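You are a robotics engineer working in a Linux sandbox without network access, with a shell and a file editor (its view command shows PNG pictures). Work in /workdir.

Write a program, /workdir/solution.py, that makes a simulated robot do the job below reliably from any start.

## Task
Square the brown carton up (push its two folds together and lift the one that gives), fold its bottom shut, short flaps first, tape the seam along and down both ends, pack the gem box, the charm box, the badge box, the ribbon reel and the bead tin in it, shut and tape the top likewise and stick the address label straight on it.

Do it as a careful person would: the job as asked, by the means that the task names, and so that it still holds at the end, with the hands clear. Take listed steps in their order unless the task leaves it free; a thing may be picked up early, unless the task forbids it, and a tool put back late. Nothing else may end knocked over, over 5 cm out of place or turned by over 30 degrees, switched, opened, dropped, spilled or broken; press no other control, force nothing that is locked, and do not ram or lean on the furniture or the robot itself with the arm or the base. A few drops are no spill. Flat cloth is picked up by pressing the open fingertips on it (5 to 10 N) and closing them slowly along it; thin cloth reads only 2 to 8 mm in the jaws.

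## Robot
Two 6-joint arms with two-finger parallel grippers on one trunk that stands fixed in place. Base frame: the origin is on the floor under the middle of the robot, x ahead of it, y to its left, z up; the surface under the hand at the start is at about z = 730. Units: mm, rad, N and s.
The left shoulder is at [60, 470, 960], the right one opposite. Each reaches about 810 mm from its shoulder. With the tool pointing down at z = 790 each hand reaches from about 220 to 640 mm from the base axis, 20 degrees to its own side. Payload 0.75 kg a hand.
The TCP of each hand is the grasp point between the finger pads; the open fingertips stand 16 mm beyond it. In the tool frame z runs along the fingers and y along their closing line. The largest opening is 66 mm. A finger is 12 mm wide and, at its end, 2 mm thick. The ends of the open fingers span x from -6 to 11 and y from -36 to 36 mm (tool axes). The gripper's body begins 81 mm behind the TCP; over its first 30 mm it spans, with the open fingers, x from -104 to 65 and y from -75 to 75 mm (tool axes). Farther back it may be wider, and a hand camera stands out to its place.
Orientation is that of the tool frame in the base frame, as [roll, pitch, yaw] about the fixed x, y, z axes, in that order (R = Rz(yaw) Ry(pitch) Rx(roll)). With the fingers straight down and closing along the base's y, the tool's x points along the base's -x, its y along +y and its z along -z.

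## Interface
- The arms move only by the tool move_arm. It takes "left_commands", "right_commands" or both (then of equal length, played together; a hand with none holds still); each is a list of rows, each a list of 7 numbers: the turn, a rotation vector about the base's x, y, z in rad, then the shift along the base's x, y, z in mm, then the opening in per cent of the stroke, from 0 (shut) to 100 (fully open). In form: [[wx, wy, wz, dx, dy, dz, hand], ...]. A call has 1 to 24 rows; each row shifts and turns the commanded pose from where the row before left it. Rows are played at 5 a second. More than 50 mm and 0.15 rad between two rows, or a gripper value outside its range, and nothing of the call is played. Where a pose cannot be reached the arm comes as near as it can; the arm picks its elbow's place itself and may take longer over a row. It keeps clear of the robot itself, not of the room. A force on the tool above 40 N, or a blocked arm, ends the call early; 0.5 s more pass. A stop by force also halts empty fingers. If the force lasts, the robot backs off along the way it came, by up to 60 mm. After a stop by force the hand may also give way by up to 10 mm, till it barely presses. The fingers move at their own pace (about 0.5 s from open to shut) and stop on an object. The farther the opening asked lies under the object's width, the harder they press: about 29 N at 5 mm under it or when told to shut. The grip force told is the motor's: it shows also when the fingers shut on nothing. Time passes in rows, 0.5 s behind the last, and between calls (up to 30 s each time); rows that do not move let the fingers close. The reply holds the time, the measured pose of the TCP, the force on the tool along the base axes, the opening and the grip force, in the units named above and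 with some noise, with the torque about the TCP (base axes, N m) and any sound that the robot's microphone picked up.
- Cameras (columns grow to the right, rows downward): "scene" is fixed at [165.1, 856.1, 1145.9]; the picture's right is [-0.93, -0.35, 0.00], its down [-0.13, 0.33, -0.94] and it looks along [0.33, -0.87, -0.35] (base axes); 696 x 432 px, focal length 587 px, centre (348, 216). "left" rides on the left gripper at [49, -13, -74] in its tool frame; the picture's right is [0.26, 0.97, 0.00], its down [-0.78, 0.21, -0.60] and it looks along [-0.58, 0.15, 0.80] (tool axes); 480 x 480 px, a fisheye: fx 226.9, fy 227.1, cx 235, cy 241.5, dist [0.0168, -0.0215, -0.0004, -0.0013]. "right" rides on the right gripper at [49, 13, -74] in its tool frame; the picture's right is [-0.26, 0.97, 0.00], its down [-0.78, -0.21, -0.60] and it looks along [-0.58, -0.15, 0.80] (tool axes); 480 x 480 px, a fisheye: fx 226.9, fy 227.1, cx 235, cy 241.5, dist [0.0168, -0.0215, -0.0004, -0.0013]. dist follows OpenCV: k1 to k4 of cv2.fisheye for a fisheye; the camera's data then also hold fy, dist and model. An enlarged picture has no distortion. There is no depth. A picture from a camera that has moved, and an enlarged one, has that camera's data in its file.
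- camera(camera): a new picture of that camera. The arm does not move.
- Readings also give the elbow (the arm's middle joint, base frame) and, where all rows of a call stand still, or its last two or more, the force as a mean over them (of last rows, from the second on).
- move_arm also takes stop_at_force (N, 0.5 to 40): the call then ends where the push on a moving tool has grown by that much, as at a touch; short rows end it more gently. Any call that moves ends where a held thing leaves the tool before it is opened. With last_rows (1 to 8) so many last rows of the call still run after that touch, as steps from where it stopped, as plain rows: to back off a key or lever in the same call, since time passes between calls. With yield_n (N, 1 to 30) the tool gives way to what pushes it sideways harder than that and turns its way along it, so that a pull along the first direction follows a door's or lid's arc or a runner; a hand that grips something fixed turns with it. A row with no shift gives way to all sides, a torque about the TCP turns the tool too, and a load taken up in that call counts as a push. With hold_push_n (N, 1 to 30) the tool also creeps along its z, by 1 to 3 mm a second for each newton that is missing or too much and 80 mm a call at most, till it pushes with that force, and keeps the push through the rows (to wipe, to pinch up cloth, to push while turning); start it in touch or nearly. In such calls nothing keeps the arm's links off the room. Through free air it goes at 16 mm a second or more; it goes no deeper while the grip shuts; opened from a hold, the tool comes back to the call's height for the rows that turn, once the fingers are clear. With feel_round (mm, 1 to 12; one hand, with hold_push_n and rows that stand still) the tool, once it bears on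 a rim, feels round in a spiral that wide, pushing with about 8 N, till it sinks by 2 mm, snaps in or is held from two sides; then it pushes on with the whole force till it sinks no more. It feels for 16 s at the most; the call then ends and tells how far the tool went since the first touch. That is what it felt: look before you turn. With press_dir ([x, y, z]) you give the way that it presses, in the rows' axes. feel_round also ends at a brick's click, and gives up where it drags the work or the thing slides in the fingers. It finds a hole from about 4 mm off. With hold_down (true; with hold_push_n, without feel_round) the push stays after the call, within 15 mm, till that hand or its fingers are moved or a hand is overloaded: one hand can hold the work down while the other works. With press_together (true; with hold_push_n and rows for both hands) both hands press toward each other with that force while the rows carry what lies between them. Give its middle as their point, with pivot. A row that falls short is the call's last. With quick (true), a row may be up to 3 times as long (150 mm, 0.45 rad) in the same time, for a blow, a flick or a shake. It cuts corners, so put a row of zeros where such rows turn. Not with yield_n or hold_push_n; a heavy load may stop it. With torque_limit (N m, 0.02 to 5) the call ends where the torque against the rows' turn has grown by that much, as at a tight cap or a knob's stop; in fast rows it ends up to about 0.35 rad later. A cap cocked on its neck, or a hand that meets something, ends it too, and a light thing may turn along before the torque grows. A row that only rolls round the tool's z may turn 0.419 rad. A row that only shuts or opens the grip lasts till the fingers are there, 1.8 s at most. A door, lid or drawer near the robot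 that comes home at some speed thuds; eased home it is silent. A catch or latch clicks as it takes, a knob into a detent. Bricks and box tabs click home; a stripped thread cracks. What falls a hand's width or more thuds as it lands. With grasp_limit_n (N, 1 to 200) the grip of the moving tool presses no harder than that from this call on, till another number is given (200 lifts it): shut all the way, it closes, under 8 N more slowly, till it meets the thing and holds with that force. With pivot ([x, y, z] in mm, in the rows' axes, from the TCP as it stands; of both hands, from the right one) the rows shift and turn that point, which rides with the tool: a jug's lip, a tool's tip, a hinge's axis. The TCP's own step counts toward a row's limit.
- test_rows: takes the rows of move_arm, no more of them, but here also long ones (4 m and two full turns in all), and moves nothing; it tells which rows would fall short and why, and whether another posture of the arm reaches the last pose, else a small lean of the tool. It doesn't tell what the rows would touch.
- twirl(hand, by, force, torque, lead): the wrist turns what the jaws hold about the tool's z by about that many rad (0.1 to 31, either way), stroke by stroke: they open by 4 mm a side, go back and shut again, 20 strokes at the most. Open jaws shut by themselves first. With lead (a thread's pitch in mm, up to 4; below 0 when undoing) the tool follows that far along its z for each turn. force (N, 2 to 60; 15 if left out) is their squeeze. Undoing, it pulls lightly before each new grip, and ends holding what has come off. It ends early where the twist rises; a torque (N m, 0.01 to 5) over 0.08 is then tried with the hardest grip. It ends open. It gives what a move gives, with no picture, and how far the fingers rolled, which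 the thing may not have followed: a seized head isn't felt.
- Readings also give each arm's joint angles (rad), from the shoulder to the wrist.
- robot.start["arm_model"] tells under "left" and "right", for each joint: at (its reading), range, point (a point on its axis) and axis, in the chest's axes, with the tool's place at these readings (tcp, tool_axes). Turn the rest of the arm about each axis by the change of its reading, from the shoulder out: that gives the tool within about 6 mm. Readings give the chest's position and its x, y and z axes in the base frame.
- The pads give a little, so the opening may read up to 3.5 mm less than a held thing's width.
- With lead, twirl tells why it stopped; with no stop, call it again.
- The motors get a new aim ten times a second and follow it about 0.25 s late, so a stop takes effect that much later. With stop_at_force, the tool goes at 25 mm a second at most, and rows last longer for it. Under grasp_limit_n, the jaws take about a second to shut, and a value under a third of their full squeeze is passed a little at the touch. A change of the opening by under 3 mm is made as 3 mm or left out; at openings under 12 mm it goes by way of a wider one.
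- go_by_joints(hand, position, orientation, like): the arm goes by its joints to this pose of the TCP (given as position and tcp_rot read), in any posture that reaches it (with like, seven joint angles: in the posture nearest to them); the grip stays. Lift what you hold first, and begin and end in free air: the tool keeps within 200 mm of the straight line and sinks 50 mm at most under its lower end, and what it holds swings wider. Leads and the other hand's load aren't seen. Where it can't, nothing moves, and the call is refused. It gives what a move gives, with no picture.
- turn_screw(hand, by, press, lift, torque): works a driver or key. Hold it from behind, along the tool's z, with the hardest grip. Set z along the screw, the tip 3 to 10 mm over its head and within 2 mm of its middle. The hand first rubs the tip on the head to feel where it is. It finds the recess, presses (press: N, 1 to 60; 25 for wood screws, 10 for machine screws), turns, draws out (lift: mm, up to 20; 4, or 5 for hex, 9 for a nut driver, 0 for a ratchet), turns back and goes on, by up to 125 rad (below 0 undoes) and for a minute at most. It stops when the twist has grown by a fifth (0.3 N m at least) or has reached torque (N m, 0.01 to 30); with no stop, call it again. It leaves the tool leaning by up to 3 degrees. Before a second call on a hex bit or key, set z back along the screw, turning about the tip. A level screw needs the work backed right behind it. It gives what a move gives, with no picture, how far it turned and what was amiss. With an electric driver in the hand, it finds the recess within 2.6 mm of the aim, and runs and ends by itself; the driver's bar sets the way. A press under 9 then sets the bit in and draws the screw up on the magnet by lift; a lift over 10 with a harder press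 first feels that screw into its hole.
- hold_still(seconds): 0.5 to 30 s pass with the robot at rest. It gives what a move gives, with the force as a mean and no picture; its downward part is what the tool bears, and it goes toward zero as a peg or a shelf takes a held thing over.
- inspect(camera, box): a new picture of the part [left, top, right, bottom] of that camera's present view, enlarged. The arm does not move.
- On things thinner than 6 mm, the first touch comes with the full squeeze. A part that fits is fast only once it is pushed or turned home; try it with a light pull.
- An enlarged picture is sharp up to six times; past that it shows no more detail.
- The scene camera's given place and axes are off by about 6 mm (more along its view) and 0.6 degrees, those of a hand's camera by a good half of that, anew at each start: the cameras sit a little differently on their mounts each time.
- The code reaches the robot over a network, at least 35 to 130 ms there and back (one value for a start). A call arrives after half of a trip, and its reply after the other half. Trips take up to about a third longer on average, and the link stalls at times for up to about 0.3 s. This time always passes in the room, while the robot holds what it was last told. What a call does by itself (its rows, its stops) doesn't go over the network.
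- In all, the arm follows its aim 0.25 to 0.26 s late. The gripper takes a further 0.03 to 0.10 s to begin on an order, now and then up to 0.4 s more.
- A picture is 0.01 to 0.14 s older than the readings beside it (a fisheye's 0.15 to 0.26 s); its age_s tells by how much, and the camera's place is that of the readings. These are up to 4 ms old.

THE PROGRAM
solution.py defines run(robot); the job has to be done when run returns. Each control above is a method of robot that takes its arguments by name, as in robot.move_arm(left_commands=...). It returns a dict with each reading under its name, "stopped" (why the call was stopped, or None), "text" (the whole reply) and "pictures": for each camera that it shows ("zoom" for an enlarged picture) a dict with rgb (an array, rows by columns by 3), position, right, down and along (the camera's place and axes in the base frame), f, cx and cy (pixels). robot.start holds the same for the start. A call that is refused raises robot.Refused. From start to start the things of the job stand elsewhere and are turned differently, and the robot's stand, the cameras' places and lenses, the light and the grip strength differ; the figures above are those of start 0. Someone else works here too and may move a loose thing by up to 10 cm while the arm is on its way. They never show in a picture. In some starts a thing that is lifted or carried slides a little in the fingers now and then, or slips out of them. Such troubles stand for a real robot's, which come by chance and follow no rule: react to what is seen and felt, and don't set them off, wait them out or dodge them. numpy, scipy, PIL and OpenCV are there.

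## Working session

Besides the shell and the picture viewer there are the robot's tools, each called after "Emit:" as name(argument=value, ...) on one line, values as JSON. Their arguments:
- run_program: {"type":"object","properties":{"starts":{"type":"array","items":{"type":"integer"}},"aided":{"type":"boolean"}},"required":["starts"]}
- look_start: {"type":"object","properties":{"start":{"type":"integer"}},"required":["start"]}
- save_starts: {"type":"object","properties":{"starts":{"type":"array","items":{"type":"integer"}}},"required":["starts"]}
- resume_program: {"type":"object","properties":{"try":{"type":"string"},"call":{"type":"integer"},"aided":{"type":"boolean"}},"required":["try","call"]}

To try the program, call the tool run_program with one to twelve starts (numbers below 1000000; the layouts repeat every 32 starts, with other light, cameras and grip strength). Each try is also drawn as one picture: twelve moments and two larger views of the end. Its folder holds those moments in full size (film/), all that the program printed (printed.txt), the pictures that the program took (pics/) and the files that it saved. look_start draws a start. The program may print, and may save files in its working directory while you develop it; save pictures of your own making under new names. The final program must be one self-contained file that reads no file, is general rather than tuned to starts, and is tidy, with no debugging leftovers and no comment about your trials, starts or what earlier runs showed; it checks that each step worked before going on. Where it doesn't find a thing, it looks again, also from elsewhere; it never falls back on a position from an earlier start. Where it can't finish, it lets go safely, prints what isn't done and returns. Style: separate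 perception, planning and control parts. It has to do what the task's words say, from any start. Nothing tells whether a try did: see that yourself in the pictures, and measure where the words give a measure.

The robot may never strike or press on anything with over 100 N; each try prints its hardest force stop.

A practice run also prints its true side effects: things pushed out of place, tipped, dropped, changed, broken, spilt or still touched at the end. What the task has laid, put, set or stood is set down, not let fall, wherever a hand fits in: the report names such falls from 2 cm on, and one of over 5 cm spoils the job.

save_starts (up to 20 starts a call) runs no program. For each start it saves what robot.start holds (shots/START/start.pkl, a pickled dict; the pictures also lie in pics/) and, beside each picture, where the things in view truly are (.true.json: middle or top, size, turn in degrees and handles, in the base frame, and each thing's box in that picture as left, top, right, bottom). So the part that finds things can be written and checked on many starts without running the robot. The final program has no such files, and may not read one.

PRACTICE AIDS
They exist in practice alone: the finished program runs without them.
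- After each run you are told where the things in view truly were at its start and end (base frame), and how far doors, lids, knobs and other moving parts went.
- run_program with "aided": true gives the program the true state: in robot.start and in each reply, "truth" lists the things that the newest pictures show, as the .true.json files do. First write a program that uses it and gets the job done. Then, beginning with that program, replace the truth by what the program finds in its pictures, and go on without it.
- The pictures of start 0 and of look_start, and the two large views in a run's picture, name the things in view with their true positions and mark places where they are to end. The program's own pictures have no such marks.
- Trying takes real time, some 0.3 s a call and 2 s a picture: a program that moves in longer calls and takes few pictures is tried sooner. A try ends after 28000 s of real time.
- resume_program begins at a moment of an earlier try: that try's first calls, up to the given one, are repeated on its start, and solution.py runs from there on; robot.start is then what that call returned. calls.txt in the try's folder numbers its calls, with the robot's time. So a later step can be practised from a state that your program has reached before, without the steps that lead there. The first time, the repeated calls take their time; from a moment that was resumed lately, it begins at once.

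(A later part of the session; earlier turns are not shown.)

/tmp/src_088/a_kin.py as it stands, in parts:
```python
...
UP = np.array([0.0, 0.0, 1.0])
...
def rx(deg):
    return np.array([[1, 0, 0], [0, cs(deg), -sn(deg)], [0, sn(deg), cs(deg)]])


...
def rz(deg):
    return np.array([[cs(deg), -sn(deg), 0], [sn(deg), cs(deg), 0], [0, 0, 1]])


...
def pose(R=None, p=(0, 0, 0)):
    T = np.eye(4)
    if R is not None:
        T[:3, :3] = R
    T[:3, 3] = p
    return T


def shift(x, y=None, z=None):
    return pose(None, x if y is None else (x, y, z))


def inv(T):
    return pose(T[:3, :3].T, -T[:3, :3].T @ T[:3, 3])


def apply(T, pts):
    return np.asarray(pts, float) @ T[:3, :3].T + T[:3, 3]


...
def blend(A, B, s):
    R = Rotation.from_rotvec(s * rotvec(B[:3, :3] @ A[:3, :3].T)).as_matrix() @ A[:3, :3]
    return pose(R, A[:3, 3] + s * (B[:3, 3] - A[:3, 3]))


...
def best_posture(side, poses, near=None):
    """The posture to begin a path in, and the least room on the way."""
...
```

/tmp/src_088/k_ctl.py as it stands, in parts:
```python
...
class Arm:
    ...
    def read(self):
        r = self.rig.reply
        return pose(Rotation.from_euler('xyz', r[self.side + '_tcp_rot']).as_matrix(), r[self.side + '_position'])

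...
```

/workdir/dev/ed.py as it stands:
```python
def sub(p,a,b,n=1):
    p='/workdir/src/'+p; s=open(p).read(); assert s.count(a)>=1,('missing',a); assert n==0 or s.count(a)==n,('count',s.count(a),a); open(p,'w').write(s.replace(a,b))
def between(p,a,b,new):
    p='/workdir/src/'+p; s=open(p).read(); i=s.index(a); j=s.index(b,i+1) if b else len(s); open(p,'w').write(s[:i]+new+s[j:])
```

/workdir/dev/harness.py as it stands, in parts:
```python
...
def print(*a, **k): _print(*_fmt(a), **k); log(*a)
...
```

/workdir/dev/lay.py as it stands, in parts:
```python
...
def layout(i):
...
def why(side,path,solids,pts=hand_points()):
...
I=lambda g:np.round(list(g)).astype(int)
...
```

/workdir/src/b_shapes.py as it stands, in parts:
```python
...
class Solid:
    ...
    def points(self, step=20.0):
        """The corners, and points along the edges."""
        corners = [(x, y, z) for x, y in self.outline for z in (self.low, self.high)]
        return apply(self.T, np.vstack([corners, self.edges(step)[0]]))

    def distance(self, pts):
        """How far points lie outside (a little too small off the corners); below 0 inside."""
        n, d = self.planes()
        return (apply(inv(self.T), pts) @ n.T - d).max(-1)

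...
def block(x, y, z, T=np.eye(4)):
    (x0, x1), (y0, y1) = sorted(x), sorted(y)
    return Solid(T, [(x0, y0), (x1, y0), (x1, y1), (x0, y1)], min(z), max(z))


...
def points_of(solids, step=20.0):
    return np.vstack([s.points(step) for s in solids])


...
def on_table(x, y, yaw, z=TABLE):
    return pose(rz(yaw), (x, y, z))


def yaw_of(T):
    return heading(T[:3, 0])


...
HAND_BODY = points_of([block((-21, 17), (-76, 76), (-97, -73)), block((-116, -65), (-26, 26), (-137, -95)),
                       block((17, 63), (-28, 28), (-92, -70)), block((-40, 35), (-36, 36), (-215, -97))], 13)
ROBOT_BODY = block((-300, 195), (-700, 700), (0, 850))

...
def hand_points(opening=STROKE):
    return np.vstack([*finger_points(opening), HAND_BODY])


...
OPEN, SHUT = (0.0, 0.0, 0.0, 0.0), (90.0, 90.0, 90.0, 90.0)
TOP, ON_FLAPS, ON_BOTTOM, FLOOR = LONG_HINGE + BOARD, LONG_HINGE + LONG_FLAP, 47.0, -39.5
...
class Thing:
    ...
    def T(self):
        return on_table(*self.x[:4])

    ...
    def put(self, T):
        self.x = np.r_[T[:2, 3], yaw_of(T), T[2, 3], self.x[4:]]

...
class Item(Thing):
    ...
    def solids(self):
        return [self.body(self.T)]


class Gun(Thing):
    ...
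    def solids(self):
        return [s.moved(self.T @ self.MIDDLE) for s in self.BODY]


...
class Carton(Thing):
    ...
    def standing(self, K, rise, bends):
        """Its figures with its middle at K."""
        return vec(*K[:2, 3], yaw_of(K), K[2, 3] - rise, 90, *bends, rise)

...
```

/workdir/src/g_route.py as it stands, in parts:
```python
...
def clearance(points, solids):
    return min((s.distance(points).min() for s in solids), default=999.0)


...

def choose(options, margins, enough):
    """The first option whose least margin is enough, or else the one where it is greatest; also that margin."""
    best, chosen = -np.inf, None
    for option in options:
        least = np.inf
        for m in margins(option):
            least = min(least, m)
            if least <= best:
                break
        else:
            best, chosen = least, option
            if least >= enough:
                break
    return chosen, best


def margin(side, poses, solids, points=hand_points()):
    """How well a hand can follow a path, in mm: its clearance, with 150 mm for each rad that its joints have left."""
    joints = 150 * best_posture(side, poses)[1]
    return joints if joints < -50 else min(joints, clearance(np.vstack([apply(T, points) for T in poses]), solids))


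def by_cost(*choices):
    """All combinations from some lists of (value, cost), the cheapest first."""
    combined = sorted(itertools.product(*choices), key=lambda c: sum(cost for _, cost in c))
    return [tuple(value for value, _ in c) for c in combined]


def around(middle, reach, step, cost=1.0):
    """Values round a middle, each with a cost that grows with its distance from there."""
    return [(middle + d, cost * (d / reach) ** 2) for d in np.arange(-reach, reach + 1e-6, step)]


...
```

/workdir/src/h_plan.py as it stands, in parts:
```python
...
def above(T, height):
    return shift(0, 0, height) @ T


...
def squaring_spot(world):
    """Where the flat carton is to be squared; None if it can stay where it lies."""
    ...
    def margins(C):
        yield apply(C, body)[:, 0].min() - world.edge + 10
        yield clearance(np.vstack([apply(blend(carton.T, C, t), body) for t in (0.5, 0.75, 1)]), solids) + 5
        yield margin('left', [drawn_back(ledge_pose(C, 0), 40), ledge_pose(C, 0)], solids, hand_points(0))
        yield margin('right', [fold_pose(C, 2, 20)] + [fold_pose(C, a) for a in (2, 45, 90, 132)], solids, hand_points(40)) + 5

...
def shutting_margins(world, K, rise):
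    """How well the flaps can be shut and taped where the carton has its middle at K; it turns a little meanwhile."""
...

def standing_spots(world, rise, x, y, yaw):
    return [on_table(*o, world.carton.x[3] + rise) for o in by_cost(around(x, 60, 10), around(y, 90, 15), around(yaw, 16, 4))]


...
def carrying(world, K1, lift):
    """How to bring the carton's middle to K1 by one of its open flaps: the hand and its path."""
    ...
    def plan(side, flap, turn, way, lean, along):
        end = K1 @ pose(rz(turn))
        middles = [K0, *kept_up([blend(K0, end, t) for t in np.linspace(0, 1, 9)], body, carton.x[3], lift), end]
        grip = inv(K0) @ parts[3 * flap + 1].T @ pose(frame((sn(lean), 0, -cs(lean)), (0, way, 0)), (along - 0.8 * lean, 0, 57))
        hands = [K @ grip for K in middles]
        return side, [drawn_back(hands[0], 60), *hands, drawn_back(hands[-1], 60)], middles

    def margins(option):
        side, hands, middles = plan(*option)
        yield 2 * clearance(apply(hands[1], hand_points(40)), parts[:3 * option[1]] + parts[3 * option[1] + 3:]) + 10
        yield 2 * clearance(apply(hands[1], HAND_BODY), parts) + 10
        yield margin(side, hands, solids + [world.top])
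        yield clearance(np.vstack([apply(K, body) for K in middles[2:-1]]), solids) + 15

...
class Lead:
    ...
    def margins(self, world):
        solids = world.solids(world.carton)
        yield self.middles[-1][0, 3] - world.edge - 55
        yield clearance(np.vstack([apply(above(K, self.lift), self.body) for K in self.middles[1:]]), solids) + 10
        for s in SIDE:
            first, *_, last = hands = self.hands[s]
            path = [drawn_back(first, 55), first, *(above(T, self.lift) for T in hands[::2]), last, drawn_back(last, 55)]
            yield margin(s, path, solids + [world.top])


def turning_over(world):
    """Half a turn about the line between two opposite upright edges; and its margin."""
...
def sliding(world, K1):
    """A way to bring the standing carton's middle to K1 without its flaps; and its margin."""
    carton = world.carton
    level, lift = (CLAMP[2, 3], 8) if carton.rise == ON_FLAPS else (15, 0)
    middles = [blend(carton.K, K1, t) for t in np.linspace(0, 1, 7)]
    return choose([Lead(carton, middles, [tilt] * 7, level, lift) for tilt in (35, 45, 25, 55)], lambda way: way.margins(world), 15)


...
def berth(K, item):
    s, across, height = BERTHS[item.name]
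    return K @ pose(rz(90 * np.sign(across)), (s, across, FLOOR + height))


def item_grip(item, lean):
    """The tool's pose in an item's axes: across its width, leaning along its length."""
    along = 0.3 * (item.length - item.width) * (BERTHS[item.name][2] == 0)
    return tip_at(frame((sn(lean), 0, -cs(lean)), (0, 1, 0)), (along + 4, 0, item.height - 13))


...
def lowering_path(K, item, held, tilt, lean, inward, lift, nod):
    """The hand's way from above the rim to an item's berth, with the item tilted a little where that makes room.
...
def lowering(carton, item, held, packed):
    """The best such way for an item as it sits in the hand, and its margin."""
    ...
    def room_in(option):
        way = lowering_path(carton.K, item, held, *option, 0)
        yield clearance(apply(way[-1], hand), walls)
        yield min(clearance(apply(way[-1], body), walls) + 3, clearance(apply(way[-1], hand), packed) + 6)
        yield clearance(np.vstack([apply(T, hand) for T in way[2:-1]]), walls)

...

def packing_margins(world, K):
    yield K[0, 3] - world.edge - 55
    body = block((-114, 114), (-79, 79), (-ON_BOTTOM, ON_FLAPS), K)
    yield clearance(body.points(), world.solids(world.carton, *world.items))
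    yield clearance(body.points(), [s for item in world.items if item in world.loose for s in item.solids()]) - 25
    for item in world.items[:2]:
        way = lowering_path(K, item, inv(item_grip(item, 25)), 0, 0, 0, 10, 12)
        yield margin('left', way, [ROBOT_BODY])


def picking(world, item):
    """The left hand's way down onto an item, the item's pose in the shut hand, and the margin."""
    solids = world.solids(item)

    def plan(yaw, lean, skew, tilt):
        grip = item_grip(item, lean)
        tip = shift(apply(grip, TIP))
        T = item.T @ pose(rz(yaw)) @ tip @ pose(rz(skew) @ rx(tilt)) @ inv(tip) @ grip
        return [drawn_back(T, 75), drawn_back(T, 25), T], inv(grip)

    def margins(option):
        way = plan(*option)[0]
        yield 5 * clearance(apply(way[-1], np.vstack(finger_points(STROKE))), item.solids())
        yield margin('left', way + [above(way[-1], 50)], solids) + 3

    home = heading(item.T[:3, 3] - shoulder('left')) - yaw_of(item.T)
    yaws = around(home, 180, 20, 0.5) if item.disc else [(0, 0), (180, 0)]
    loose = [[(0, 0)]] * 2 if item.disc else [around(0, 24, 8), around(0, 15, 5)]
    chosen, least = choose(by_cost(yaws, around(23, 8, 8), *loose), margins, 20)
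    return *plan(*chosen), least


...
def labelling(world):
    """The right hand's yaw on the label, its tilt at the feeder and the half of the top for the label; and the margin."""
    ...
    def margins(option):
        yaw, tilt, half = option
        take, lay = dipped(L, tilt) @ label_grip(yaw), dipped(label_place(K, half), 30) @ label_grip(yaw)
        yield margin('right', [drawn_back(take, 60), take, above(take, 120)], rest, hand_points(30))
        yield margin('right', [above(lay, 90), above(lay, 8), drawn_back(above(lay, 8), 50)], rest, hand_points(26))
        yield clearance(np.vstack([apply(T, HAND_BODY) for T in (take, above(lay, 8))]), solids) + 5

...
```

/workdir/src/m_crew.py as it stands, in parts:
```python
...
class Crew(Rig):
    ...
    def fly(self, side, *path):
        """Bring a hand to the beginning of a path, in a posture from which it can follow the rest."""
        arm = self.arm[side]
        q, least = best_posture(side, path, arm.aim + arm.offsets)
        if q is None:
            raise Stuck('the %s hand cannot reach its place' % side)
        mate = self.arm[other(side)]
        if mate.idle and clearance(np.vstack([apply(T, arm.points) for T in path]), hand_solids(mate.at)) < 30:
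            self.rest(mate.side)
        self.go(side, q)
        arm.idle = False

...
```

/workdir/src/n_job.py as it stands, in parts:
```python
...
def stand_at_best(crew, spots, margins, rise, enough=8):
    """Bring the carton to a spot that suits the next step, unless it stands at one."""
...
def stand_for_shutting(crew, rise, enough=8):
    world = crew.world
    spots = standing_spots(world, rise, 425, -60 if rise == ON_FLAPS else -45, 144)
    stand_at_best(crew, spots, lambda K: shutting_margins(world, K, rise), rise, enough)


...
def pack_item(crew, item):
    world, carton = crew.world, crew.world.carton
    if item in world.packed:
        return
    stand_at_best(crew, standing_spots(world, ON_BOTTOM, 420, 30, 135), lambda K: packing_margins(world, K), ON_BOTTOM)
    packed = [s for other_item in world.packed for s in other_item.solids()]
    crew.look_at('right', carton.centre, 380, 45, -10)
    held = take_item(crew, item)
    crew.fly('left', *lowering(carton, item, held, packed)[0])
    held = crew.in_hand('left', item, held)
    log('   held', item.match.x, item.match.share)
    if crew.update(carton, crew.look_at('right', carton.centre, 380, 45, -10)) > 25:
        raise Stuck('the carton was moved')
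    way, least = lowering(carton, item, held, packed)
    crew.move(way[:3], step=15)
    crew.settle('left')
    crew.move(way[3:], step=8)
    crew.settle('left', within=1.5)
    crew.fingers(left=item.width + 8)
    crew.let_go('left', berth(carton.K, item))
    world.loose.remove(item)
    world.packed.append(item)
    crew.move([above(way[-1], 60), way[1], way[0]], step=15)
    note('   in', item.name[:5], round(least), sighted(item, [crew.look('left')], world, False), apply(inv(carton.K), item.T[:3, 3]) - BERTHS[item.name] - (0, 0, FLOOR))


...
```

```bash
cd /workdir/dev; cat > p2.py <<'EOF'
exec(open("lay.py").read())
w=layout(15); c=w.carton; it=w.items[0]
for x in (400,430,460):
  for y in (0,-20,-40):
    out=[]
    for yaw in (115,125,135,150):
        K=on_table(x,y,yaw,777); c.x=c.standing(K,ON_BOTTOM,OPEN)
        way,held,m=picking(w,it); wy,m2=lowering(c,it,held,[]); out.append('%d: clr %.0f pick %.0f low %.0f/%.0f'%(yaw,clearance(points_of(c.solids()),it.solids()),m,m2,margin("left",wy,[ROBOT_BODY])))
    print(x,y,' | '.join(out))
EOF
python3 p2.py
```

```text
400 0 115: clr 3 pick 12 low 7/2 | 125: clr 1 pick 11 low 7/-1350 | 135: clr -4 pick 8 low 6/-1350 | 150: clr -2 pick 2 low 6/-1350
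400 -20 115: clr 21 pick 21 low 7/-1350 | 125: clr 14 pick 21 low 7/-1350 | 135: clr 3 pick 20 low 7/-1350 | 150: clr 18 pick 14 low 7/-1350
400 -40 115: clr 32 pick 23 low 6/-1350 | 125: clr 24 pick 25 low 6/-1350 | 135: clr 22 pick 23 low 6/-1350 | 150: clr 38 pick 24 low 7/-1350
430 0 115: clr 15 pick 21 low 7/-1350 | 125: clr 12 pick 21 low 7/-1350 | 135: clr 7 pick 17 low 7/-1350 | 150: clr -6 pick 16 low 7/-1350
430 -20 115: clr 29 pick 24 low 6/-1350 | 125: clr 27 pick 24 low 6/-1350 | 135: clr 22 pick 22 low 6/-1350 | 150: clr 14 pick 21 low 6/-1350
430 -40 115: clr 39 pick 34 low 6/-1350 | 125: clr 33 pick 26 low 6/-1350 | 135: clr 27 pick 26 low 6/-1350 | 150: clr 34 pick 27 low 6/-1350
460 0 115: clr 27 pick 22 low 6/-1350 | 125: clr 28 pick 24 low 6/-1350 | 135: clr 25 pick 20 low 6/-1350 | 150: clr 18 pick 22 low 6/-1350
460 -20 115: clr 36 pick 30 low 6/-1350 | 125: clr 36 pick 27 low 6/-1350 | 135: clr 34 pick 26 low 6/-1350 | 150: clr 21 pick 26 low 6/-1350
460 -40 115: clr 49 pick 34 low 6/-1350 | 125: clr 47 pick 34 low 6/-1350 | 135: clr 42 pick 32 low 6/-1350 | 150: clr 30 pick 26 low 6/-1350
```

```bash
cd /workdir/dev; cat > /tmp/e.py <<'EOF'
from ed import *
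between('h_plan.py','def packing_margins','    def plan(yaw, lean, skew, tilt)','''def packing_margins(world, K, item):
    """How well an item can be taken and put in, and the later ones put in, where the carton has its middle at K."""
    yield K[0, 3] - world.edge - 55
    body = block((-114, 114), (-79, 79), (-ON_BOTTOM, ON_FLAPS), K)
    yield clearance(body.points(), world.solids(world.carton))
    for later in [other_item for other_item in world.items if other_item in world.loose][:2]:
        way = lowering_path(K, later, inv(item_grip(later, 25)), 0, 0, 0, 10, 12)
        yield margin('left', way, [ROBOT_BODY])
    if body.distance(item.centre) < 150:
        yield picking(item, world.solids(item, world.carton) + [body])[2] + 5


def picking(item, solids):
    """The left hand's way down onto an item, the item's pose in the shut hand, and the margin."""

''')
sub('h_plan.py','''def standing_spots(world, rise, x, y, yaw):
    return [on_table(*o, world.carton.x[3] + rise) for o in by_cost(around(x, 60, 10), around(y, 90, 15), around(yaw, 16, 4))]''','''def shutting_spots(world, rise):
    options = by_cost(around(425, 70, 10), around(-60, 90, 15), around(144, 16, 4))
    return [on_table(*o, world.table + rise) for o in options]


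def packing_spots(world):
    options = by_cost(around(420, 105, 15), around(30, 90, 15), around(135, 30, 7.5))
    return [on_table(*o, world.table + ON_BOTTOM) for o in options]''')
sub('n_job.py','''    spots = standing_spots(world, rise, 425, -60 if rise == ON_FLAPS else -45, 144)
    stand_at_best(crew, spots, lambda K''','''    stand_at_best(crew, shutting_spots(world, rise), lambda K''')
sub('n_job.py','standing_spots(world, ON_BOTTOM, 420, 30, 135), lambda K: packing_margins(world, K), ON_BOTTOM','packing_spots(world), lambda K: packing_margins(world, K, item), ON_BOTTOM')
sub('n_job.py','picking(world, item)','picking(item, world.solids(item))',2)
EOF
PYTHONPATH=. python3 /tmp/e.py; cat > p1.py <<'EOF'
exec(open("lay.py").read())
d=lambda T:'(%.0f,%.0f,%.0f)'%(*T[:2,3],yaw_of(T))
lo=lambda g:(lambda a:'%d@%d'%(a.min(),a.argmin()))(I(g))
for i in map(int,sys.argv[1:]):
    w=layout(i)
    if not w: print(i,'incomplete'); continue
    t0=time.time(); c=w.carton; o=[i,'E%d g%d'%(w.edge,w.gun.x[1])]
    C=squaring_spot(w)
    if C is not None: c.put(C)
    c.x[4]=87
    K,m=choose(shutting_spots(w,ON_FLAPS),lambda K:shutting_margins(w,K,ON_FLAPS),20); o+=['shut',d(K),lo(shutting_margins(w,K,ON_FLAPS))]
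    o+=['c%.0f'%carrying(w,K,15)[1]]; c.x=c.standing(shift(5,-12,0)@K@pose(rz(6)),ON_FLAPS,SHUT)
    o+=['s%.0f'%sliding(w,K)[1]]
    e,m=turning_over(w); K=e.middles[-1]@pose(rx(180)); o+=['flip',lo(e.margins(w))]
    c.x=c.standing(K,ON_BOTTOM,OPEN); c.x[3]=730; packed=[]
    for it in w.items:
        mg=lambda K:packing_margins(w,K,it)
        if min(mg(c.K))<8:
            K,m=choose(packing_spots(w),mg,20)
            if min(mg(c.K))<min(m-8,8): o+=['>'+d(K),lo(mg(K)),'c%.0f'%carrying(w,K,15)[1]]; c.x=c.standing(K,ON_BOTTOM,OPEN)
        way,held,m=picking(it,w.solids(it)); wy,m2=lowering(c,it,held,packed); o+=['%.0f/%.0f'%(m,margin("left",wy,[ROBOT_BODY]))]; it.put(berth(c.K,it)); packed+=it.solids(); w.loose.remove(it)
    K,m=choose(shutting_spots(w,ON_BOTTOM),lambda K:shutting_margins(w,K,ON_BOTTOM),20); (s,h),m=carrying(w,K,2); c.x=c.standing(shift(5,-12,0)@K@pose(rz(4)),ON_BOTTOM,SHUT)
    print(*o,'top',d(K),lo(shutting_margins(w,K,ON_BOTTOM)),'c%.0f s%.0f'%(m,sliding(w,K)[1]),'lab %.0f'%labelling(w)[1],'%.0fs'%(time.time()-t0),flush=True)
EOF
(python3 p1.py $(seq 0 15) > /tmp/p1a.txt 2>&1 &  python3 p1.py $(seq 16 31) > /tmp/p1b.txt 2>&1; wait); cat /tmp/p1a.txt /tmp/p1b.txt
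```

```text
0 E248 g-331 shut (425,-60,144) 36@3 c31 s31 flip 12@2 >(375,30,135) 24@1 c28 40/26 22/45 29/49 34/44 29/24 top (435,-60,144) 21@2 c57 s26 lab 22 11s
1 E298 g-281 shut (425,-60,144) 35@9 c28 s31 flip 12@2 >(405,45,135) 21@2 c39 29/22 40/35 21/40 29/42 29/21 top (435,-60,144) 21@2 c30 s26 lab 20 11s
2 E298 g-281 shut (425,-60,144) 36@10 c-1 s31 flip 12@2 >(375,30,135) 22@0 c31 23/26 40/45 46/49 34/44 29/24 top (435,-60,144) 21@2 c55 s26 lab 20 13s
3 E248 g-331 shut (425,-60,144) 36@3 c26 s31 flip 12@2 >(405,45,135) 21@2 c30 26/22 26/35 26/40 27/42 23/21 top (435,-60,144) 21@2 c30 s26 lab 22 10s
4 E248 g-231 shut (415,-15,148) 23@1 c15 s16 flip 11@2 >(405,45,135) 21@2 c30 40/22 29/35 21/37 26/42 29/21 top (445,-15,148) 19@6 c39 s13 lab 3 14s
5 incomplete
6 E248 g-281 shut (425,-60,144) 25@1 c29 s29 flip 12@2 >(405,45,135) 21@2 c40 31/22 28/35 52/40 20/42 29/21 top (435,-60,144) 21@2 c30 s14 lab 20 10s
7 E298 g-381 shut (425,-60,144) 14@3 c28 s31 flip 12@2 >(390,45,135) 27@2 c39 23/26 21/45 41/50 35/47 30/29 top (425,-60,144) 14@2 c38 s23 lab 22 43s
8 incomplete
9 E248 g-281 shut (425,-60,144) 25@1 c15 s29 flip 12@2 >(405,45,135) 21@2 c40 40/22 34/35 34/40 33/42 23/21 top (435,-60,144) 21@2 c30 s14 lab 15 12s
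10 E248 g-181 shut (365,-30,144) 9@1 c17 s6 flip 8@2 >(405,45,135) 21@2 c30 29/22 34/35 44/40 35/42 23/21 top (425,15,152) 6@1 c22 s2 lab 15 18s
11 E298 g-331 shut (425,-60,144) 22@9 c7 s31 flip 12@2 >(375,30,135) 22@0 c40 21/26 27/45 29/49 29/44 30/24 top (435,-60,144) 21@2 c57 s26 lab 22 14s
12 E248 g-231 shut (415,-15,148) 23@1 c31 s16 flip 11@2 >(405,45,135) 21@2 c30 20/22 22/35 23/40 34/42 29/21 top (445,-15,148) 19@6 c39 s13 lab 15 14s
13 E298 g-281 shut (425,-60,144) 30@10 c28 s31 flip 12@2 >(405,45,135) 21@2 c40 40/22 37/35 21/40 35/42 30/21 top (435,-60,144) 21@2 c30 s17 lab 20 11s
14 E248 g-281 shut (425,-60,144) 25@1 c14 s29 flip 12@2 >(405,45,135) 21@1 c36 26/22 24/35 52/40 31/42 29/21 top (435,-60,144) 21@2 c30 s14 lab 20 12s
15 E248 g-381 shut (425,-60,144) 22@3 c31 s31 flip 12@2 >(330,-30,105) 17@1 c28 17/18 27/30 21/23 30/41 30/32 top (435,-60,144) 21@2 c26 s26 lab 22 32s
16 E298 g-281 shut (425,-60,144) 22@9 c31 s31 flip 12@2 >(405,45,135) 21@2 c38 20/22 40/35 21/37 25/42 30/21 top (435,-60,144) 21@2 c30 s26 lab 20 11s
17 E298 g-331 shut (425,-60,144) 27@3 c28 s31 flip 12@2 >(405,45,135) 21@2 c24 40/22 40/35 20/40 11/44 29/21 top (435,-60,144) 21@2 c30 s26 lab 15 12s
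18 E298 g-281 shut (425,-60,144) 36@10 c28 s31 flip 12@2 >(405,45,135) 21@2 c40 21/22 18/32 34/40 22/42 30/21 top (435,-60,144) 21@2 c30 s26 lab 20 11s
19 E248 g-231 shut (415,-15,148) 23@1 c-1 s16 flip 11@2 >(405,45,135) 21@2 c30 40/22 40/35 32/40 34/42 30/21 top (445,-15,148) 19@6 c39 s13 lab 15 14s
20 E348 g-181 shut (455,-30,144) 12@3 c-1 s15 flip 4@3 >(435,60,128) 21@2 c26 23/21 25/44 52/21 35/43 30/23 top (445,-15,148) 18@3 c43 s13 lab 9 15s
21 incomplete
22 incomplete
23 E248 g-381 shut (425,-60,144) 22@3 c15 s31 flip 12@2 >(405,15,105) 22@1 c33 20/20 23/21 52/13 23/20 22/24 top (435,-60,144) 21@2 c36 s26 lab 4 22s
24 E248 g-231 shut (415,-15,148) 23@1 c31 s16 flip 11@2 >(405,45,135) 21@2 c30 28/22 38/35 52/40 28/42 30/21 top (445,-15,148) 19@6 c39 s13 lab 15 15s
25 E298 g-331 shut (425,-60,144) 22@9 c28 s31 flip 12@2 >(405,45,135) 21@1 c37 40/22 14/34 38/40 21/42 30/21 top (435,-60,144) 21@2 c30 s26 lab 22 12s
26 incomplete
27 E248 g-331 shut (425,-60,144) 36@3 c15 s31 flip 12@2 >(390,45,135) 27@1 c33 22/30 38/45 21/50 34/47 28/29 top (435,-60,144) 21@2 c38 s26 lab 22 13s
28 E248 g-281 shut (425,-60,144) 25@1 c18 s29 flip 12@2 >(405,45,135) 21@2 c24 21/22 29/35 42/40 35/42 25/35 top (435,-60,144) 21@2 c30 s14 lab 20 13s
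29 E348 g-281 shut (455,-60,144) 26@4 c3 s17 flip 8@3 >(435,60,128) 21@2 c29 25/21 34/44 22/21 35/43 30/23 top (455,-75,144) 21@2 c43 s23 lab 10 13s
30 E248 g-281 shut (425,-60,144) 25@1 c31 s29 flip 12@2 >(405,45,135) 21@2 c40 40/22 20/34 47/40 29/42 30/21 top (435,-60,144) 21@2 c30 s14 lab 5 11s
31 E298 g-231 shut (425,-45,144) 21@1 c-1 s16 flip 14@3 >(405,45,135) 21@2 c30 26/22 24/35 27/40 25/42 21/21 top (445,-15,148) 19@6 c43 s17 lab 15 10s
```

```bash
cd /workdir/dev; cat > p2.py <<'EOF'
exec(open("lay.py").read())
for i in (2,19,20,31,29):
    w=layout(i); c=w.carton; C=squaring_spot(w)
    if C is not None: c.put(C)
    c.x[4]=87
    K,m=choose(shutting_spots(w,ON_FLAPS),lambda K:shutting_margins(w,K,ON_FLAPS),20)
    (s,h),m=carrying(w,K,15); print(i,c.x[:3],s,round(m)); why(s,h,w.solids(c)+[w.top])
    for dx,dy,dyaw in ((0,0,10),(0,0,20),(0,0,-10),(0,40,0),(0,40,20),(30,40,30)):
        (s,h),m=carrying(w,shift(dx,dy,0)@K@pose(rz(dyaw)),15); print('     ',dx,dy,dyaw,s,round(m),end='')
    print()
EOF
python3 p2.py
```

```text
2 [490.  60.   0.] right -1
   right 19 s0=-1 s0=-1 s0=14 s0=55 hi1=65 reach=41 reach=24 reach=19 reach=29 reach=53 reach=92 reach=98 reach=73
      0 0 10 right -1      0 0 20 left -1      0 0 -10 right -1      0 40 0 left -1      0 40 20 left -1      30 40 30 left -1
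19 [490. 145.   0.] left -1
   left 31 s0=-1 s0=-1 s0=14 s0=78 s0=93 s0=132 reach=120 reach=84 reach=59 reach=43 reach=37 reach=42 reach=31
      0 0 10 left -1      0 0 20 left -1      0 0 -10 left -1      0 40 0 left -1      0 40 20 left -1      30 40 30 left -1
20 [497. 153.   0.] left -1
   left 10 s0=-1 s0=-1 s0=14 s0=53 s0=70 s0=90 sing=107 sing=88 sing=94 reach=58 reach=10 reach=14 reach=17
      0 0 10 left -1      0 0 20 left -1      0 0 -10 left -1      0 40 0 left -1      0 40 20 left -1      30 40 30 left -1
31 [490. 148.   0.] left -1
   left 1 s0=-1 s0=-1 s0=14 s0=78 s0=94 s0=132 reach=109 reach=69 reach=38 reach=17 reach=5 reach=10 reach=1
      0 0 10 left -1      0 0 20 left -1      0 0 -10 left -1      0 40 0 left -1      0 40 20 left -1      30 40 30 left -1
29 [505.  88.   0.] left 3
   left 36 s0=3 s0=42 s0=42 s0=69 sing=99 sing=67 sing=46 sing=36 sing=37 sing=41 sing=44 sing=39 sing=45
      0 0 10 left 3      0 0 20 left 3      0 0 -10 right 3      0 40 0 left 3      0 40 20 left 3      30 40 30 left 3
```

```bash
cd /workdir/dev; cat > /tmp/e.py <<'EOF'
from ed import *
between('g_route.py','def choose(','def by_cost(','''def choose(options, margins, enough):
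    """The first option whose margins are all enough, or else the one that lacks least; also its least margin."""
    best, chosen = np.inf, None
    for option in options:
        lack, least = 0.0, np.inf
        for m in margins(option):
            lack, least = lack + max(enough - m, 0) ** 3, min(least, m)
            if lack >= best:
                break
        else:
            best, chosen = lack, (option, least)
            if not lack:
                break
    return chosen


def swept(poses, points=hand_points()):
    return np.vstack([apply(T, points) for T in poses])


def margin(side, poses, solids=(), points=hand_points()):
    """How well a hand can follow a path, in mm: its clearance, with 150 mm for each rad that its joints have left."""
    joints = 150 * best_posture(side, poses)[1]
    return joints if joints < -50 else min(joints, clearance(swept(poses, points), solids))


''')
sub('h_plan.py','''        yield margin(side, hands, solids + [world.top])
        yield clearance(np.vstack([apply(K, body) for K in middles[2:-1]]), solids) + 15''','''        yield margin(side, hands)
        yield clearance(swept(hands), solids + [world.top]) + 5
        yield clearance(swept(middles[2:-1], body), solids) + 15''')
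sub('h_plan.py','np.vstack([apply(blend(carton.T, C, t), body) for t in (0.5, 0.75, 1)])','swept([blend(carton.T, C, t) for t in (0.5, 0.75, 1)], body)')
sub('h_plan.py','np.vstack([apply(above(K, self.lift), self.body) for K in self.middles[1:]])','swept(self.middles[1:], self.body) + self.lift * UP')
sub('h_plan.py','np.vstack([apply(T, hand) for T in way[2:-1]])','swept(way[2:-1], hand)')
sub('h_plan.py','np.vstack([apply(T, HAND_BODY) for T in (take, above(lay, 8))])','swept([take, above(lay, 8)], HAND_BODY)')
sub('m_crew.py','np.vstack([apply(T, arm.points) for T in path])','swept(path, arm.points)')
sub('b_shapes.py','ROBOT_BODY = block((-300, 195), (-700, 700), (0, 850))','ROBOT_BODY = block((-300, 192), (-700, 700), (0, 845))')
EOF
PYTHONPATH=. python3 /tmp/e.py; (python3 p1.py 2 10 15 4 > /tmp/p1a.txt 2>&1 &  python3 p1.py 20 31 23 29 > /tmp/p1b.txt 2>&1; wait); cat /tmp/p1a.txt /tmp/p1b.txt; ./mk2.sh turn
```

```text
2 E298 g-281 shut (425,-60,144) 36@10 c9 s31 flip 12@2 >(375,30,135) 22@0 c31 23/26 40/45 46/49 34/44 29/24 top (435,-60,144) 21@6 c55 s26 lab 20 13s
10 E248 g-181 shut (365,-30,144) 9@1 c17 s6 flip 12@2 >(405,45,135) 21@2 c30 29/22 34/35 44/40 35/42 23/21 top (425,15,152) 6@1 c22 s2 lab 15 23s
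15 E248 g-381 shut (425,-60,144) 22@3 c31 s31 flip 12@2 >(330,-30,105) 17@1 c28 18/18 30/30 21/23 30/41 30/32 top (435,-60,144) 21@6 c34 s26 lab 21 98s
4 E248 g-231 shut (415,-15,148) 23@1 c21 s16 flip 11@2 >(405,45,135) 21@2 c30 40/22 29/35 21/37 29/42 29/21 top (435,-15,148) 19@6 c38 s13 lab 6 14s
20 E348 g-181 shut (455,-30,144) 12@3 c9 s15 flip 4@3 >(435,60,128) 21@2 c39 23/21 25/44 52/21 35/43 30/23 top (445,-15,148) 18@3 c43 s13 lab 9 15s
31 E298 g-231 shut (425,-45,144) 21@1 c10 s16 flip 14@3 >(405,45,135) 21@2 c30 26/22 25/35 27/40 25/42 25/21 top (435,-30,148) 20@2 c36 s15 lab 20 12s
23 E248 g-381 shut (425,-60,144) 22@3 c21 s31 flip 12@2 >(405,15,105) 22@1 c33 20/20 23/21 52/13 23/20 22/24 top (435,-60,144) 21@6 c36 s26 lab 7 19s
29 E348 g-281 shut (455,-60,144) 26@4 c11 s17 flip 8@3 >(435,60,128) 21@2 c29 25/21 34/44 25/21 35/43 30/23 top (455,-75,144) 23@6 c43 s23 lab 13 13s
```

Emit:
resume_program(try="088_start20", call=79, aided=true)

```text
start 20: the program ran to its end; ended at 569 s after 258 calls; force stops 0; side effects: none; picture: runs/089_start20/film.png
truly, at the start (base frame, mm): brown carton middle [497.0, 153.0, 732.0], turned -90.0 degrees; gem box middle [492.0, 360.0, 744.0], turned -69.0 degrees; brown carton inside top [457.0, 154.0, 808.0], turned -90.0 degrees; charm box middle [395.0, 320.0, 745.0], turned 142.0 degrees; badge box middle [442.0, 476.0, 742.0], turned 62.0 degrees; ribbon reel middle [616.0, 470.0, 744.0], turned 37.0 degrees; bead tin middle [610.0, 353.0, 743.0], turned -42.0 degrees; address label middle [619.0, -338.0, 805.0], turned -115.0 degrees; brown carton back bottom flap middle [411.0, 4.0, 741.0], turned to 0.0 degrees (shut 90.0, open 0.0); brown carton right bottom flap middle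 [415.0, -31.0, 734.0], turned to -0.0 degrees (shut 90.0, open 0.0); brown carton back wall middle [495.0, 3.0, 741.0], turned to 178.0 degrees (shut 90.0, open 0.0); brown carton right wall middle [495.0, -32.0, 734.0], turned to 2.0 degrees (shut 90.0, open 0.0); brown carton front bottom flap middle [413.0, 154.0, 732.0], turned to 0.0 degrees (shut 90.0, open 0.0); brown carton left bottom flap middle [417.0, 189.0, 738.0], turned to 0.0 degrees (shut 90.0, open 0.0); brown carton left wall middle [497.0, 188.0, 738.0], turned to 2.0 degrees (shut 90.0, open 0.0); brown carton back top flap middle [579.0, 3.0, 741.0], turned to 0.0 degrees (shut 90.0, open 0.0)
truly, at the end (base frame, mm): brown carton middle [384.0, 64.0, 777.0], turned 51.0 degrees; gem box middle [492.0, 360.0, 744.0], turned -69.0 degrees; charm box middle [394.0, 327.0, 745.0], turned 143.0 degrees; badge box middle [442.0, 476.0, 742.0], turned 62.0 degrees; ribbon reel middle [616.0, 470.0, 744.0], turned 37.0 degrees; bead tin middle [610.0, 353.0, 743.0], turned -42.0 degrees; address label middle [619.0, -338.0, 805.0], turned -115.0 degrees; brown carton left top flap middle [372.0, -72.0, 857.0], turned to -0.0 degrees (shut 90.0, open 0.0); brown carton front top flap middle [384.0, 64.0, 861.0], turned to -0.3 degrees (shut 90.0, open 0.0); brown carton left wall middle [372.0, -73.0, 778.0], turned to 90.8 degrees (shut 90.0, open 0.0); brown carton back top flap middle [501.0, -35.0, 862.0], turned to 1.4 degrees (shut 90.0, open 0.0); brown carton right top flap middle [514.0, 101.0, 857.0], turned to -0.0 degrees (shut 90.0, open 0.0); brown carton back wall middle [502.0, -36.0, 778.0], turned to 89.2 degrees (shut 90.0, open 0.0); brown carton front bottom flap middle [414.0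, 39.0, 732.0], turned to 90.2 degrees (shut 90.0, open 0.0); brown carton back bottom flap middle [472.0, -11.0, 732.0], turned to 89.9 degrees (shut 90.0, open 0.0); brown carton right wall middle [514.0, 100.0, 778.0], turned to 90.8 degrees (shut 90.0, open 0.0)
truly, parts that move: brown carton back bottom flap turns from 90 (shut) to 0 (open) degrees: 0 at the start, -31.7 to 90.4 on the way, 89.9 at the end; brown carton right bottom flap turns from 90 (shut) to 0 (open) degrees: -0 at the start, -0 to 151.5 on the way, 89.9 at the end; brown carton back wall turns from 90 (shut) to 0 (open) degrees: 178 at the start, 45 to 178 on the way, 89.2 at the end; brown carton right wall turns from 90 (shut) to 0 (open) degrees: 2 at the start, 2 to 135 on the way, 90.8 at the end; brown carton front bottom flap turns from 90 (shut) to 0 (open) degrees: 0 at the start, -13.3 to 90.4 on the way, 90.2 at the end; brown carton left bottom flap turns from 90 (shut) to 0 (open) degrees: 0 at the start, 0 to 158.9 on the way, 89.9 at the end; brown carton left wall turns from 90 (shut) to 0 (open) degrees: 2 at the start, 2 to 135 on the way, 90.8 at the end; brown carton back top flap turns from 90 (shut) to 0 (open) degrees: 0 at the start, 0 to 4.4 on the way, 1.4 at the end
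resumed 088_start20/state_survey.key 0.3
== square 136 (cpu 1) [507 156   2  91]
spot [435 -15 148   8  43  11  13  72   9  38  67  88  45  30]
== stand 155 (cpu 4) [433 -11 148  92]
spot [435 -15 148   8  43  11  13  72   9  38  67  88  45  30]
   short [-2.6  8.4 25.6] [-29.6   1.2  40.9]
   short [-4.3  3.  18. ] [-22.5  -0.3  28.3]
   short [-0.4  4.1  0.6] [-11.7   2.2   2.5]
   [173] STOP stopped in row 1 (right hand): the held thing left the tool <shut_carton:2226 fold_short_flaps:2073>
   pinch [18.2, 17.5]
spot [435 -15 148   8  43  11  13  72   9  38  67  88  45  30]
   near [ 2 -4] [ 2 -2] [1 2] [1 2] [0.3 1.1 2.3]
   gun 0.95 [ 0.8 -1.1  2.3]
   tape + + + + + + + + + + + + + + + + + 116 112 112 116
   tape + + + + + + + + + + + + + + + + + 137 129 128 124
== tape 305 (cpu 10) [441 -30 153  90]
turn [451.1  15.5] 9.09
== turn 337 (cpu 8) [450  16  50  90]
```

```bash
cd /workdir; ls; wc -l src/*.py; ls runs | tail -10; cat dev/mk2.sh; cat runs/089_start20/log.txt | cut -c1-260 | head -120
```

```text
__pycache__
dev
last.sh
mont.py
pics
runs
shots
solution.py
src
start0
tab.py
   204 src/a_kin.py
   307 src/b_shapes.py
   125 src/c_cam.py
   111 src/d_cal.py
   227 src/e_see.py
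   120 src/g_route.py
   383 src/h_plan.py
   228 src/k_ctl.py
   189 src/m_crew.py
   481 src/n_job.py
  2375 total
083_start1
084_start1
085_start1
086_start1
087_start1
088_start0
088_start2
088_start20
088_start3
089_start20
#!/bin/bash
# mk2.sh STOPSTEP [extra files]
cd /workdir/dev; stop=$1; shift; (cat /workdir/src/[a-y]_*.py harness.py "$@"; echo "_STOP = '$stop'") > /workdir/solution.py; python3 -m py_compile /workdir/solution.py
[79] resumed 088_start20/state_survey.key 0.3
[85] carton [502 156  -1 733   2   0   0   0   0   0] 0.93 
[103]    ledge -0.67 -2.0 6.31 [-111.   -12.5    9.2]
[110]    ledge -0.67 0.0 -3.6 [-119.2   -9.5   -0.7]
[117]    ledge -0.67 -1.3 -0.9 [-113.5   -9.8    2. ]
[135] carton [507 156   2 733  91   1   2   1   4   0] 0.92 err [2.8 3.8 3.1] 0.1 | BBF=-0 BTF=0 BW=88 FBF=-0 FTF=0 LBF=1 LTF=0 LW=92 RBF=2 RTF=-0 RW=92
[136] == square 136 (cpu 1) [507 156   2  91]
[136] spot [435 -15 148   8  43  11  13  72   9  38  67  88  45  30]
[136] carry right 22.35
[154] carton [433 -11 148 734  92   1  -3   3   1 121] 0.88 err [4.5 3.7 4.1] -0.5 | BBF=1 BTF=0 BW=89 FBF=0 FTF=0 LBF=1 LTF=0 LW=92 RBF=1 RTF=-0 RW=91
[155] == stand 155 (cpu 4) [433 -11 148  92]
[155] spot [435 -15 148   8  43  11  13  72   9  38  67  88  45  30]
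[161] 40 [485.0, 39.0, 851.0] 148.0 90 BBF=-7 BW=104 FBF=-4 LBF=26 LW=76 RBF=34 RTF=-0 RW=76
[163] 80 [485.0, 36.0, 851.0] 158.0 90 BBF=-23 BW=110 FBF=-10 LBF=32 LW=70 RBF=52 RTF=-0 RW=70
[164]    short [-2.6  8.4 25.6] [-29.6   1.2  40.9]
[165] 95 [485.0, 36.0, 851.0] 158.0 90 BBF=-32 BW=110 FBF=-13 LBF=38 LW=70 RBF=61 RTF=-0 RW=70
[167]    short [-4.3  3.  18. ] [-22.5  -0.3  28.3]
[168] 95 [479.0, 43.0, 851.0] 153.0 90 BBF=-23 BW=99 FBF=-12 LBF=60 LW=81 RBF=72 RTF=-0 RW=81
[170]    short [-0.4  4.1  0.6] [-11.7   2.2   2.5]
[171] 95 [469.0, 45.0, 851.0] 150.0 90 BBF=-18 FBF=-1 LBF=98 LTF=-0 LW=88 RBF=97 RTF=-0 RW=88
[173]    [173] STOP stopped in row 1 (right hand): the held thing left the tool <shut_carton:2226 fold_short_flaps:2073>
[175]    pinch [18.2, 17.5]
[176]  [460.0, 31.0, 851.0] 150.0 90 BW=93 FBF=1 LBF=159 LTF=-0 LW=87 RBF=151 RTF=-0 RW=87
[186] carton [427 -34 148 734  87  88  85 -11   1 121] 0.72 err [3.  1.1 3.7] 1.4 | BBF=-13 BTF=1 BW=93 FBF=1 FTF=0 LBF=95 LTF=-0 LW=87 RBF=96 RTF=-0 RW=87
[186] spot [435 -15 148   8  43  11  13  72   9  38  67  88  45  30]
[186] carry right 29.37
[204] carton [440 -14 148 734  88  88  85 -10   2 121] 0.66 err [4.4 3.2 3.8] 0.5 | BBF=-10 BTF=1 BW=93 FBF=1 FTF=0 LBF=91 LTF=-0 LW=87 RBF=86 RTF=-0 RW=87
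[213]    near [ 2 -4] [ 2 -2] [1 2] [1 2] [0.3 1.1 2.3]
[226] hold [2.9 4.1 1.7]
[234] carton [447 -19 149 734  93  90  90  91  88 121] 0.66 err [6.9 4.7 3.5] -1.4 | BBF=90 BTF=1 BW=89 FBF=90 FTF=-2 LBF=91 LTF=-0 LW=87 RBF=91 RTF=-0 RW=91
[237] tape gun [ 558 -177    2  733] 0.99 err [8.8 4.3] -0.0
[241] tape gun [ 557 -177    2  733] 0.71 err [8.1 4. ] 0.1
[244] gun width 22.0
[248]    gun 0.95 [ 0.8 -1.1  2.3]
[250]    roll (-140, -48, 0) [-1.5 -1.7  4.9]
[254]    [254] heard: rip ut_carton:2230 tape_seam:2180>
[254]    roll (-124, -48, 0) [14.5 -4.9  0.8]
[255]    [255] heard: rip ut_carton:2230 tape_seam:2181>
[255]    roll (-124, -12, 2) [16.4 -1.3 -3.2]
[256]    roll (-100, 24, 22) [-0.2 -1.6  2.3]
[257]    [257] heard: rip ut_carton:2230 tape_seam:2183>
[257]    roll (-100, 12, 22) [ 2.1  6.  -2.1]
[258]    [258] heard: rip, rip ut_carton:2230 tape_seam:2184>
[258]    roll (-45, 12, 22) [-3.4  7.8 -2.5]
[261]    [261] heard: rip ut_carton:2230 tape_seam:2188>
[261]    roll (0, 12, 26.0) [ 2.2 10.1 -2.3]
[262]    [262] heard: rip, rip ut_carton:2230 tape_seam:2188>
[262]    roll (50, 12, 31.0) [-1.6  7.8 -2.8]
[263]    [263] heard: rip, rip ut_carton:2230 tape_seam:2188>
[263]    roll (100, 12, 36.0) [-2.8  7.9 -3.3]
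[270]    roll (130, -12, 63) [-0.8  3.2  2.7]
[271]    [271] heard: rip ut_carton:2230 tape_seam:2195>
[271]    roll (124, -12, 63) [-10.1   5.3  -1.6]
[272]    [272] heard: rip ut_carton:2230 tape_seam:2196>
[272]    roll (124, -48, 56) [-11.8   5.1   0.5]
[273]    roll (134, -48, 56) [-0.3  3.7  4.9]
[274]    roll (124, -48, 56) [-11.8   6.8  -0.8]
[275]    [275] heard: rip ut_carton:2230 tape_seam:2196>
[275]    roll (124, -12, 63) [-11.7   8.6  -5.2]
[276]    roll (134, -12, 63) [5.9 3.4 4.1]
[277]    roll (135, 40, 40) [ 1.3  4.1 -1.8]
[281]    [281] heard: snap n:2230 tape_seam:2202 go:1731>
[292] carton [441 -30 153 733  90  90  90  86  90 121] 0.66 err [5.2 1.2 3.5] 0.3 | BBF=90 BTF=2 BW=89 FBF=90 FTF=-2 LBF=91 LTF=-0 LW=91 RBF=90 RTF=-0 RW=91
[298]    tape + + + + + + + + + + + + + + + + + 116 112 112 116
[304]    tape + + + + + + + + + + + + + + + + + 137 129 128 124
[305] == tape 305 (cpu 10) [441 -30 153  90]
[305] turn [451.1  15.5] 9.09
[336] carton [450  16  50 734  90  -2   1  -1   3  47] 0.81 err [6.5 0.5 3.9] -0.6 | BBF=90 BTF=1 BW=89 FBF=90 FTF=-0 LBF=90 LTF=-0 LW=91 RBF=90 RTF=-0 RW=91
[337] == turn 337 (cpu 8) [450  16  50  90]
```

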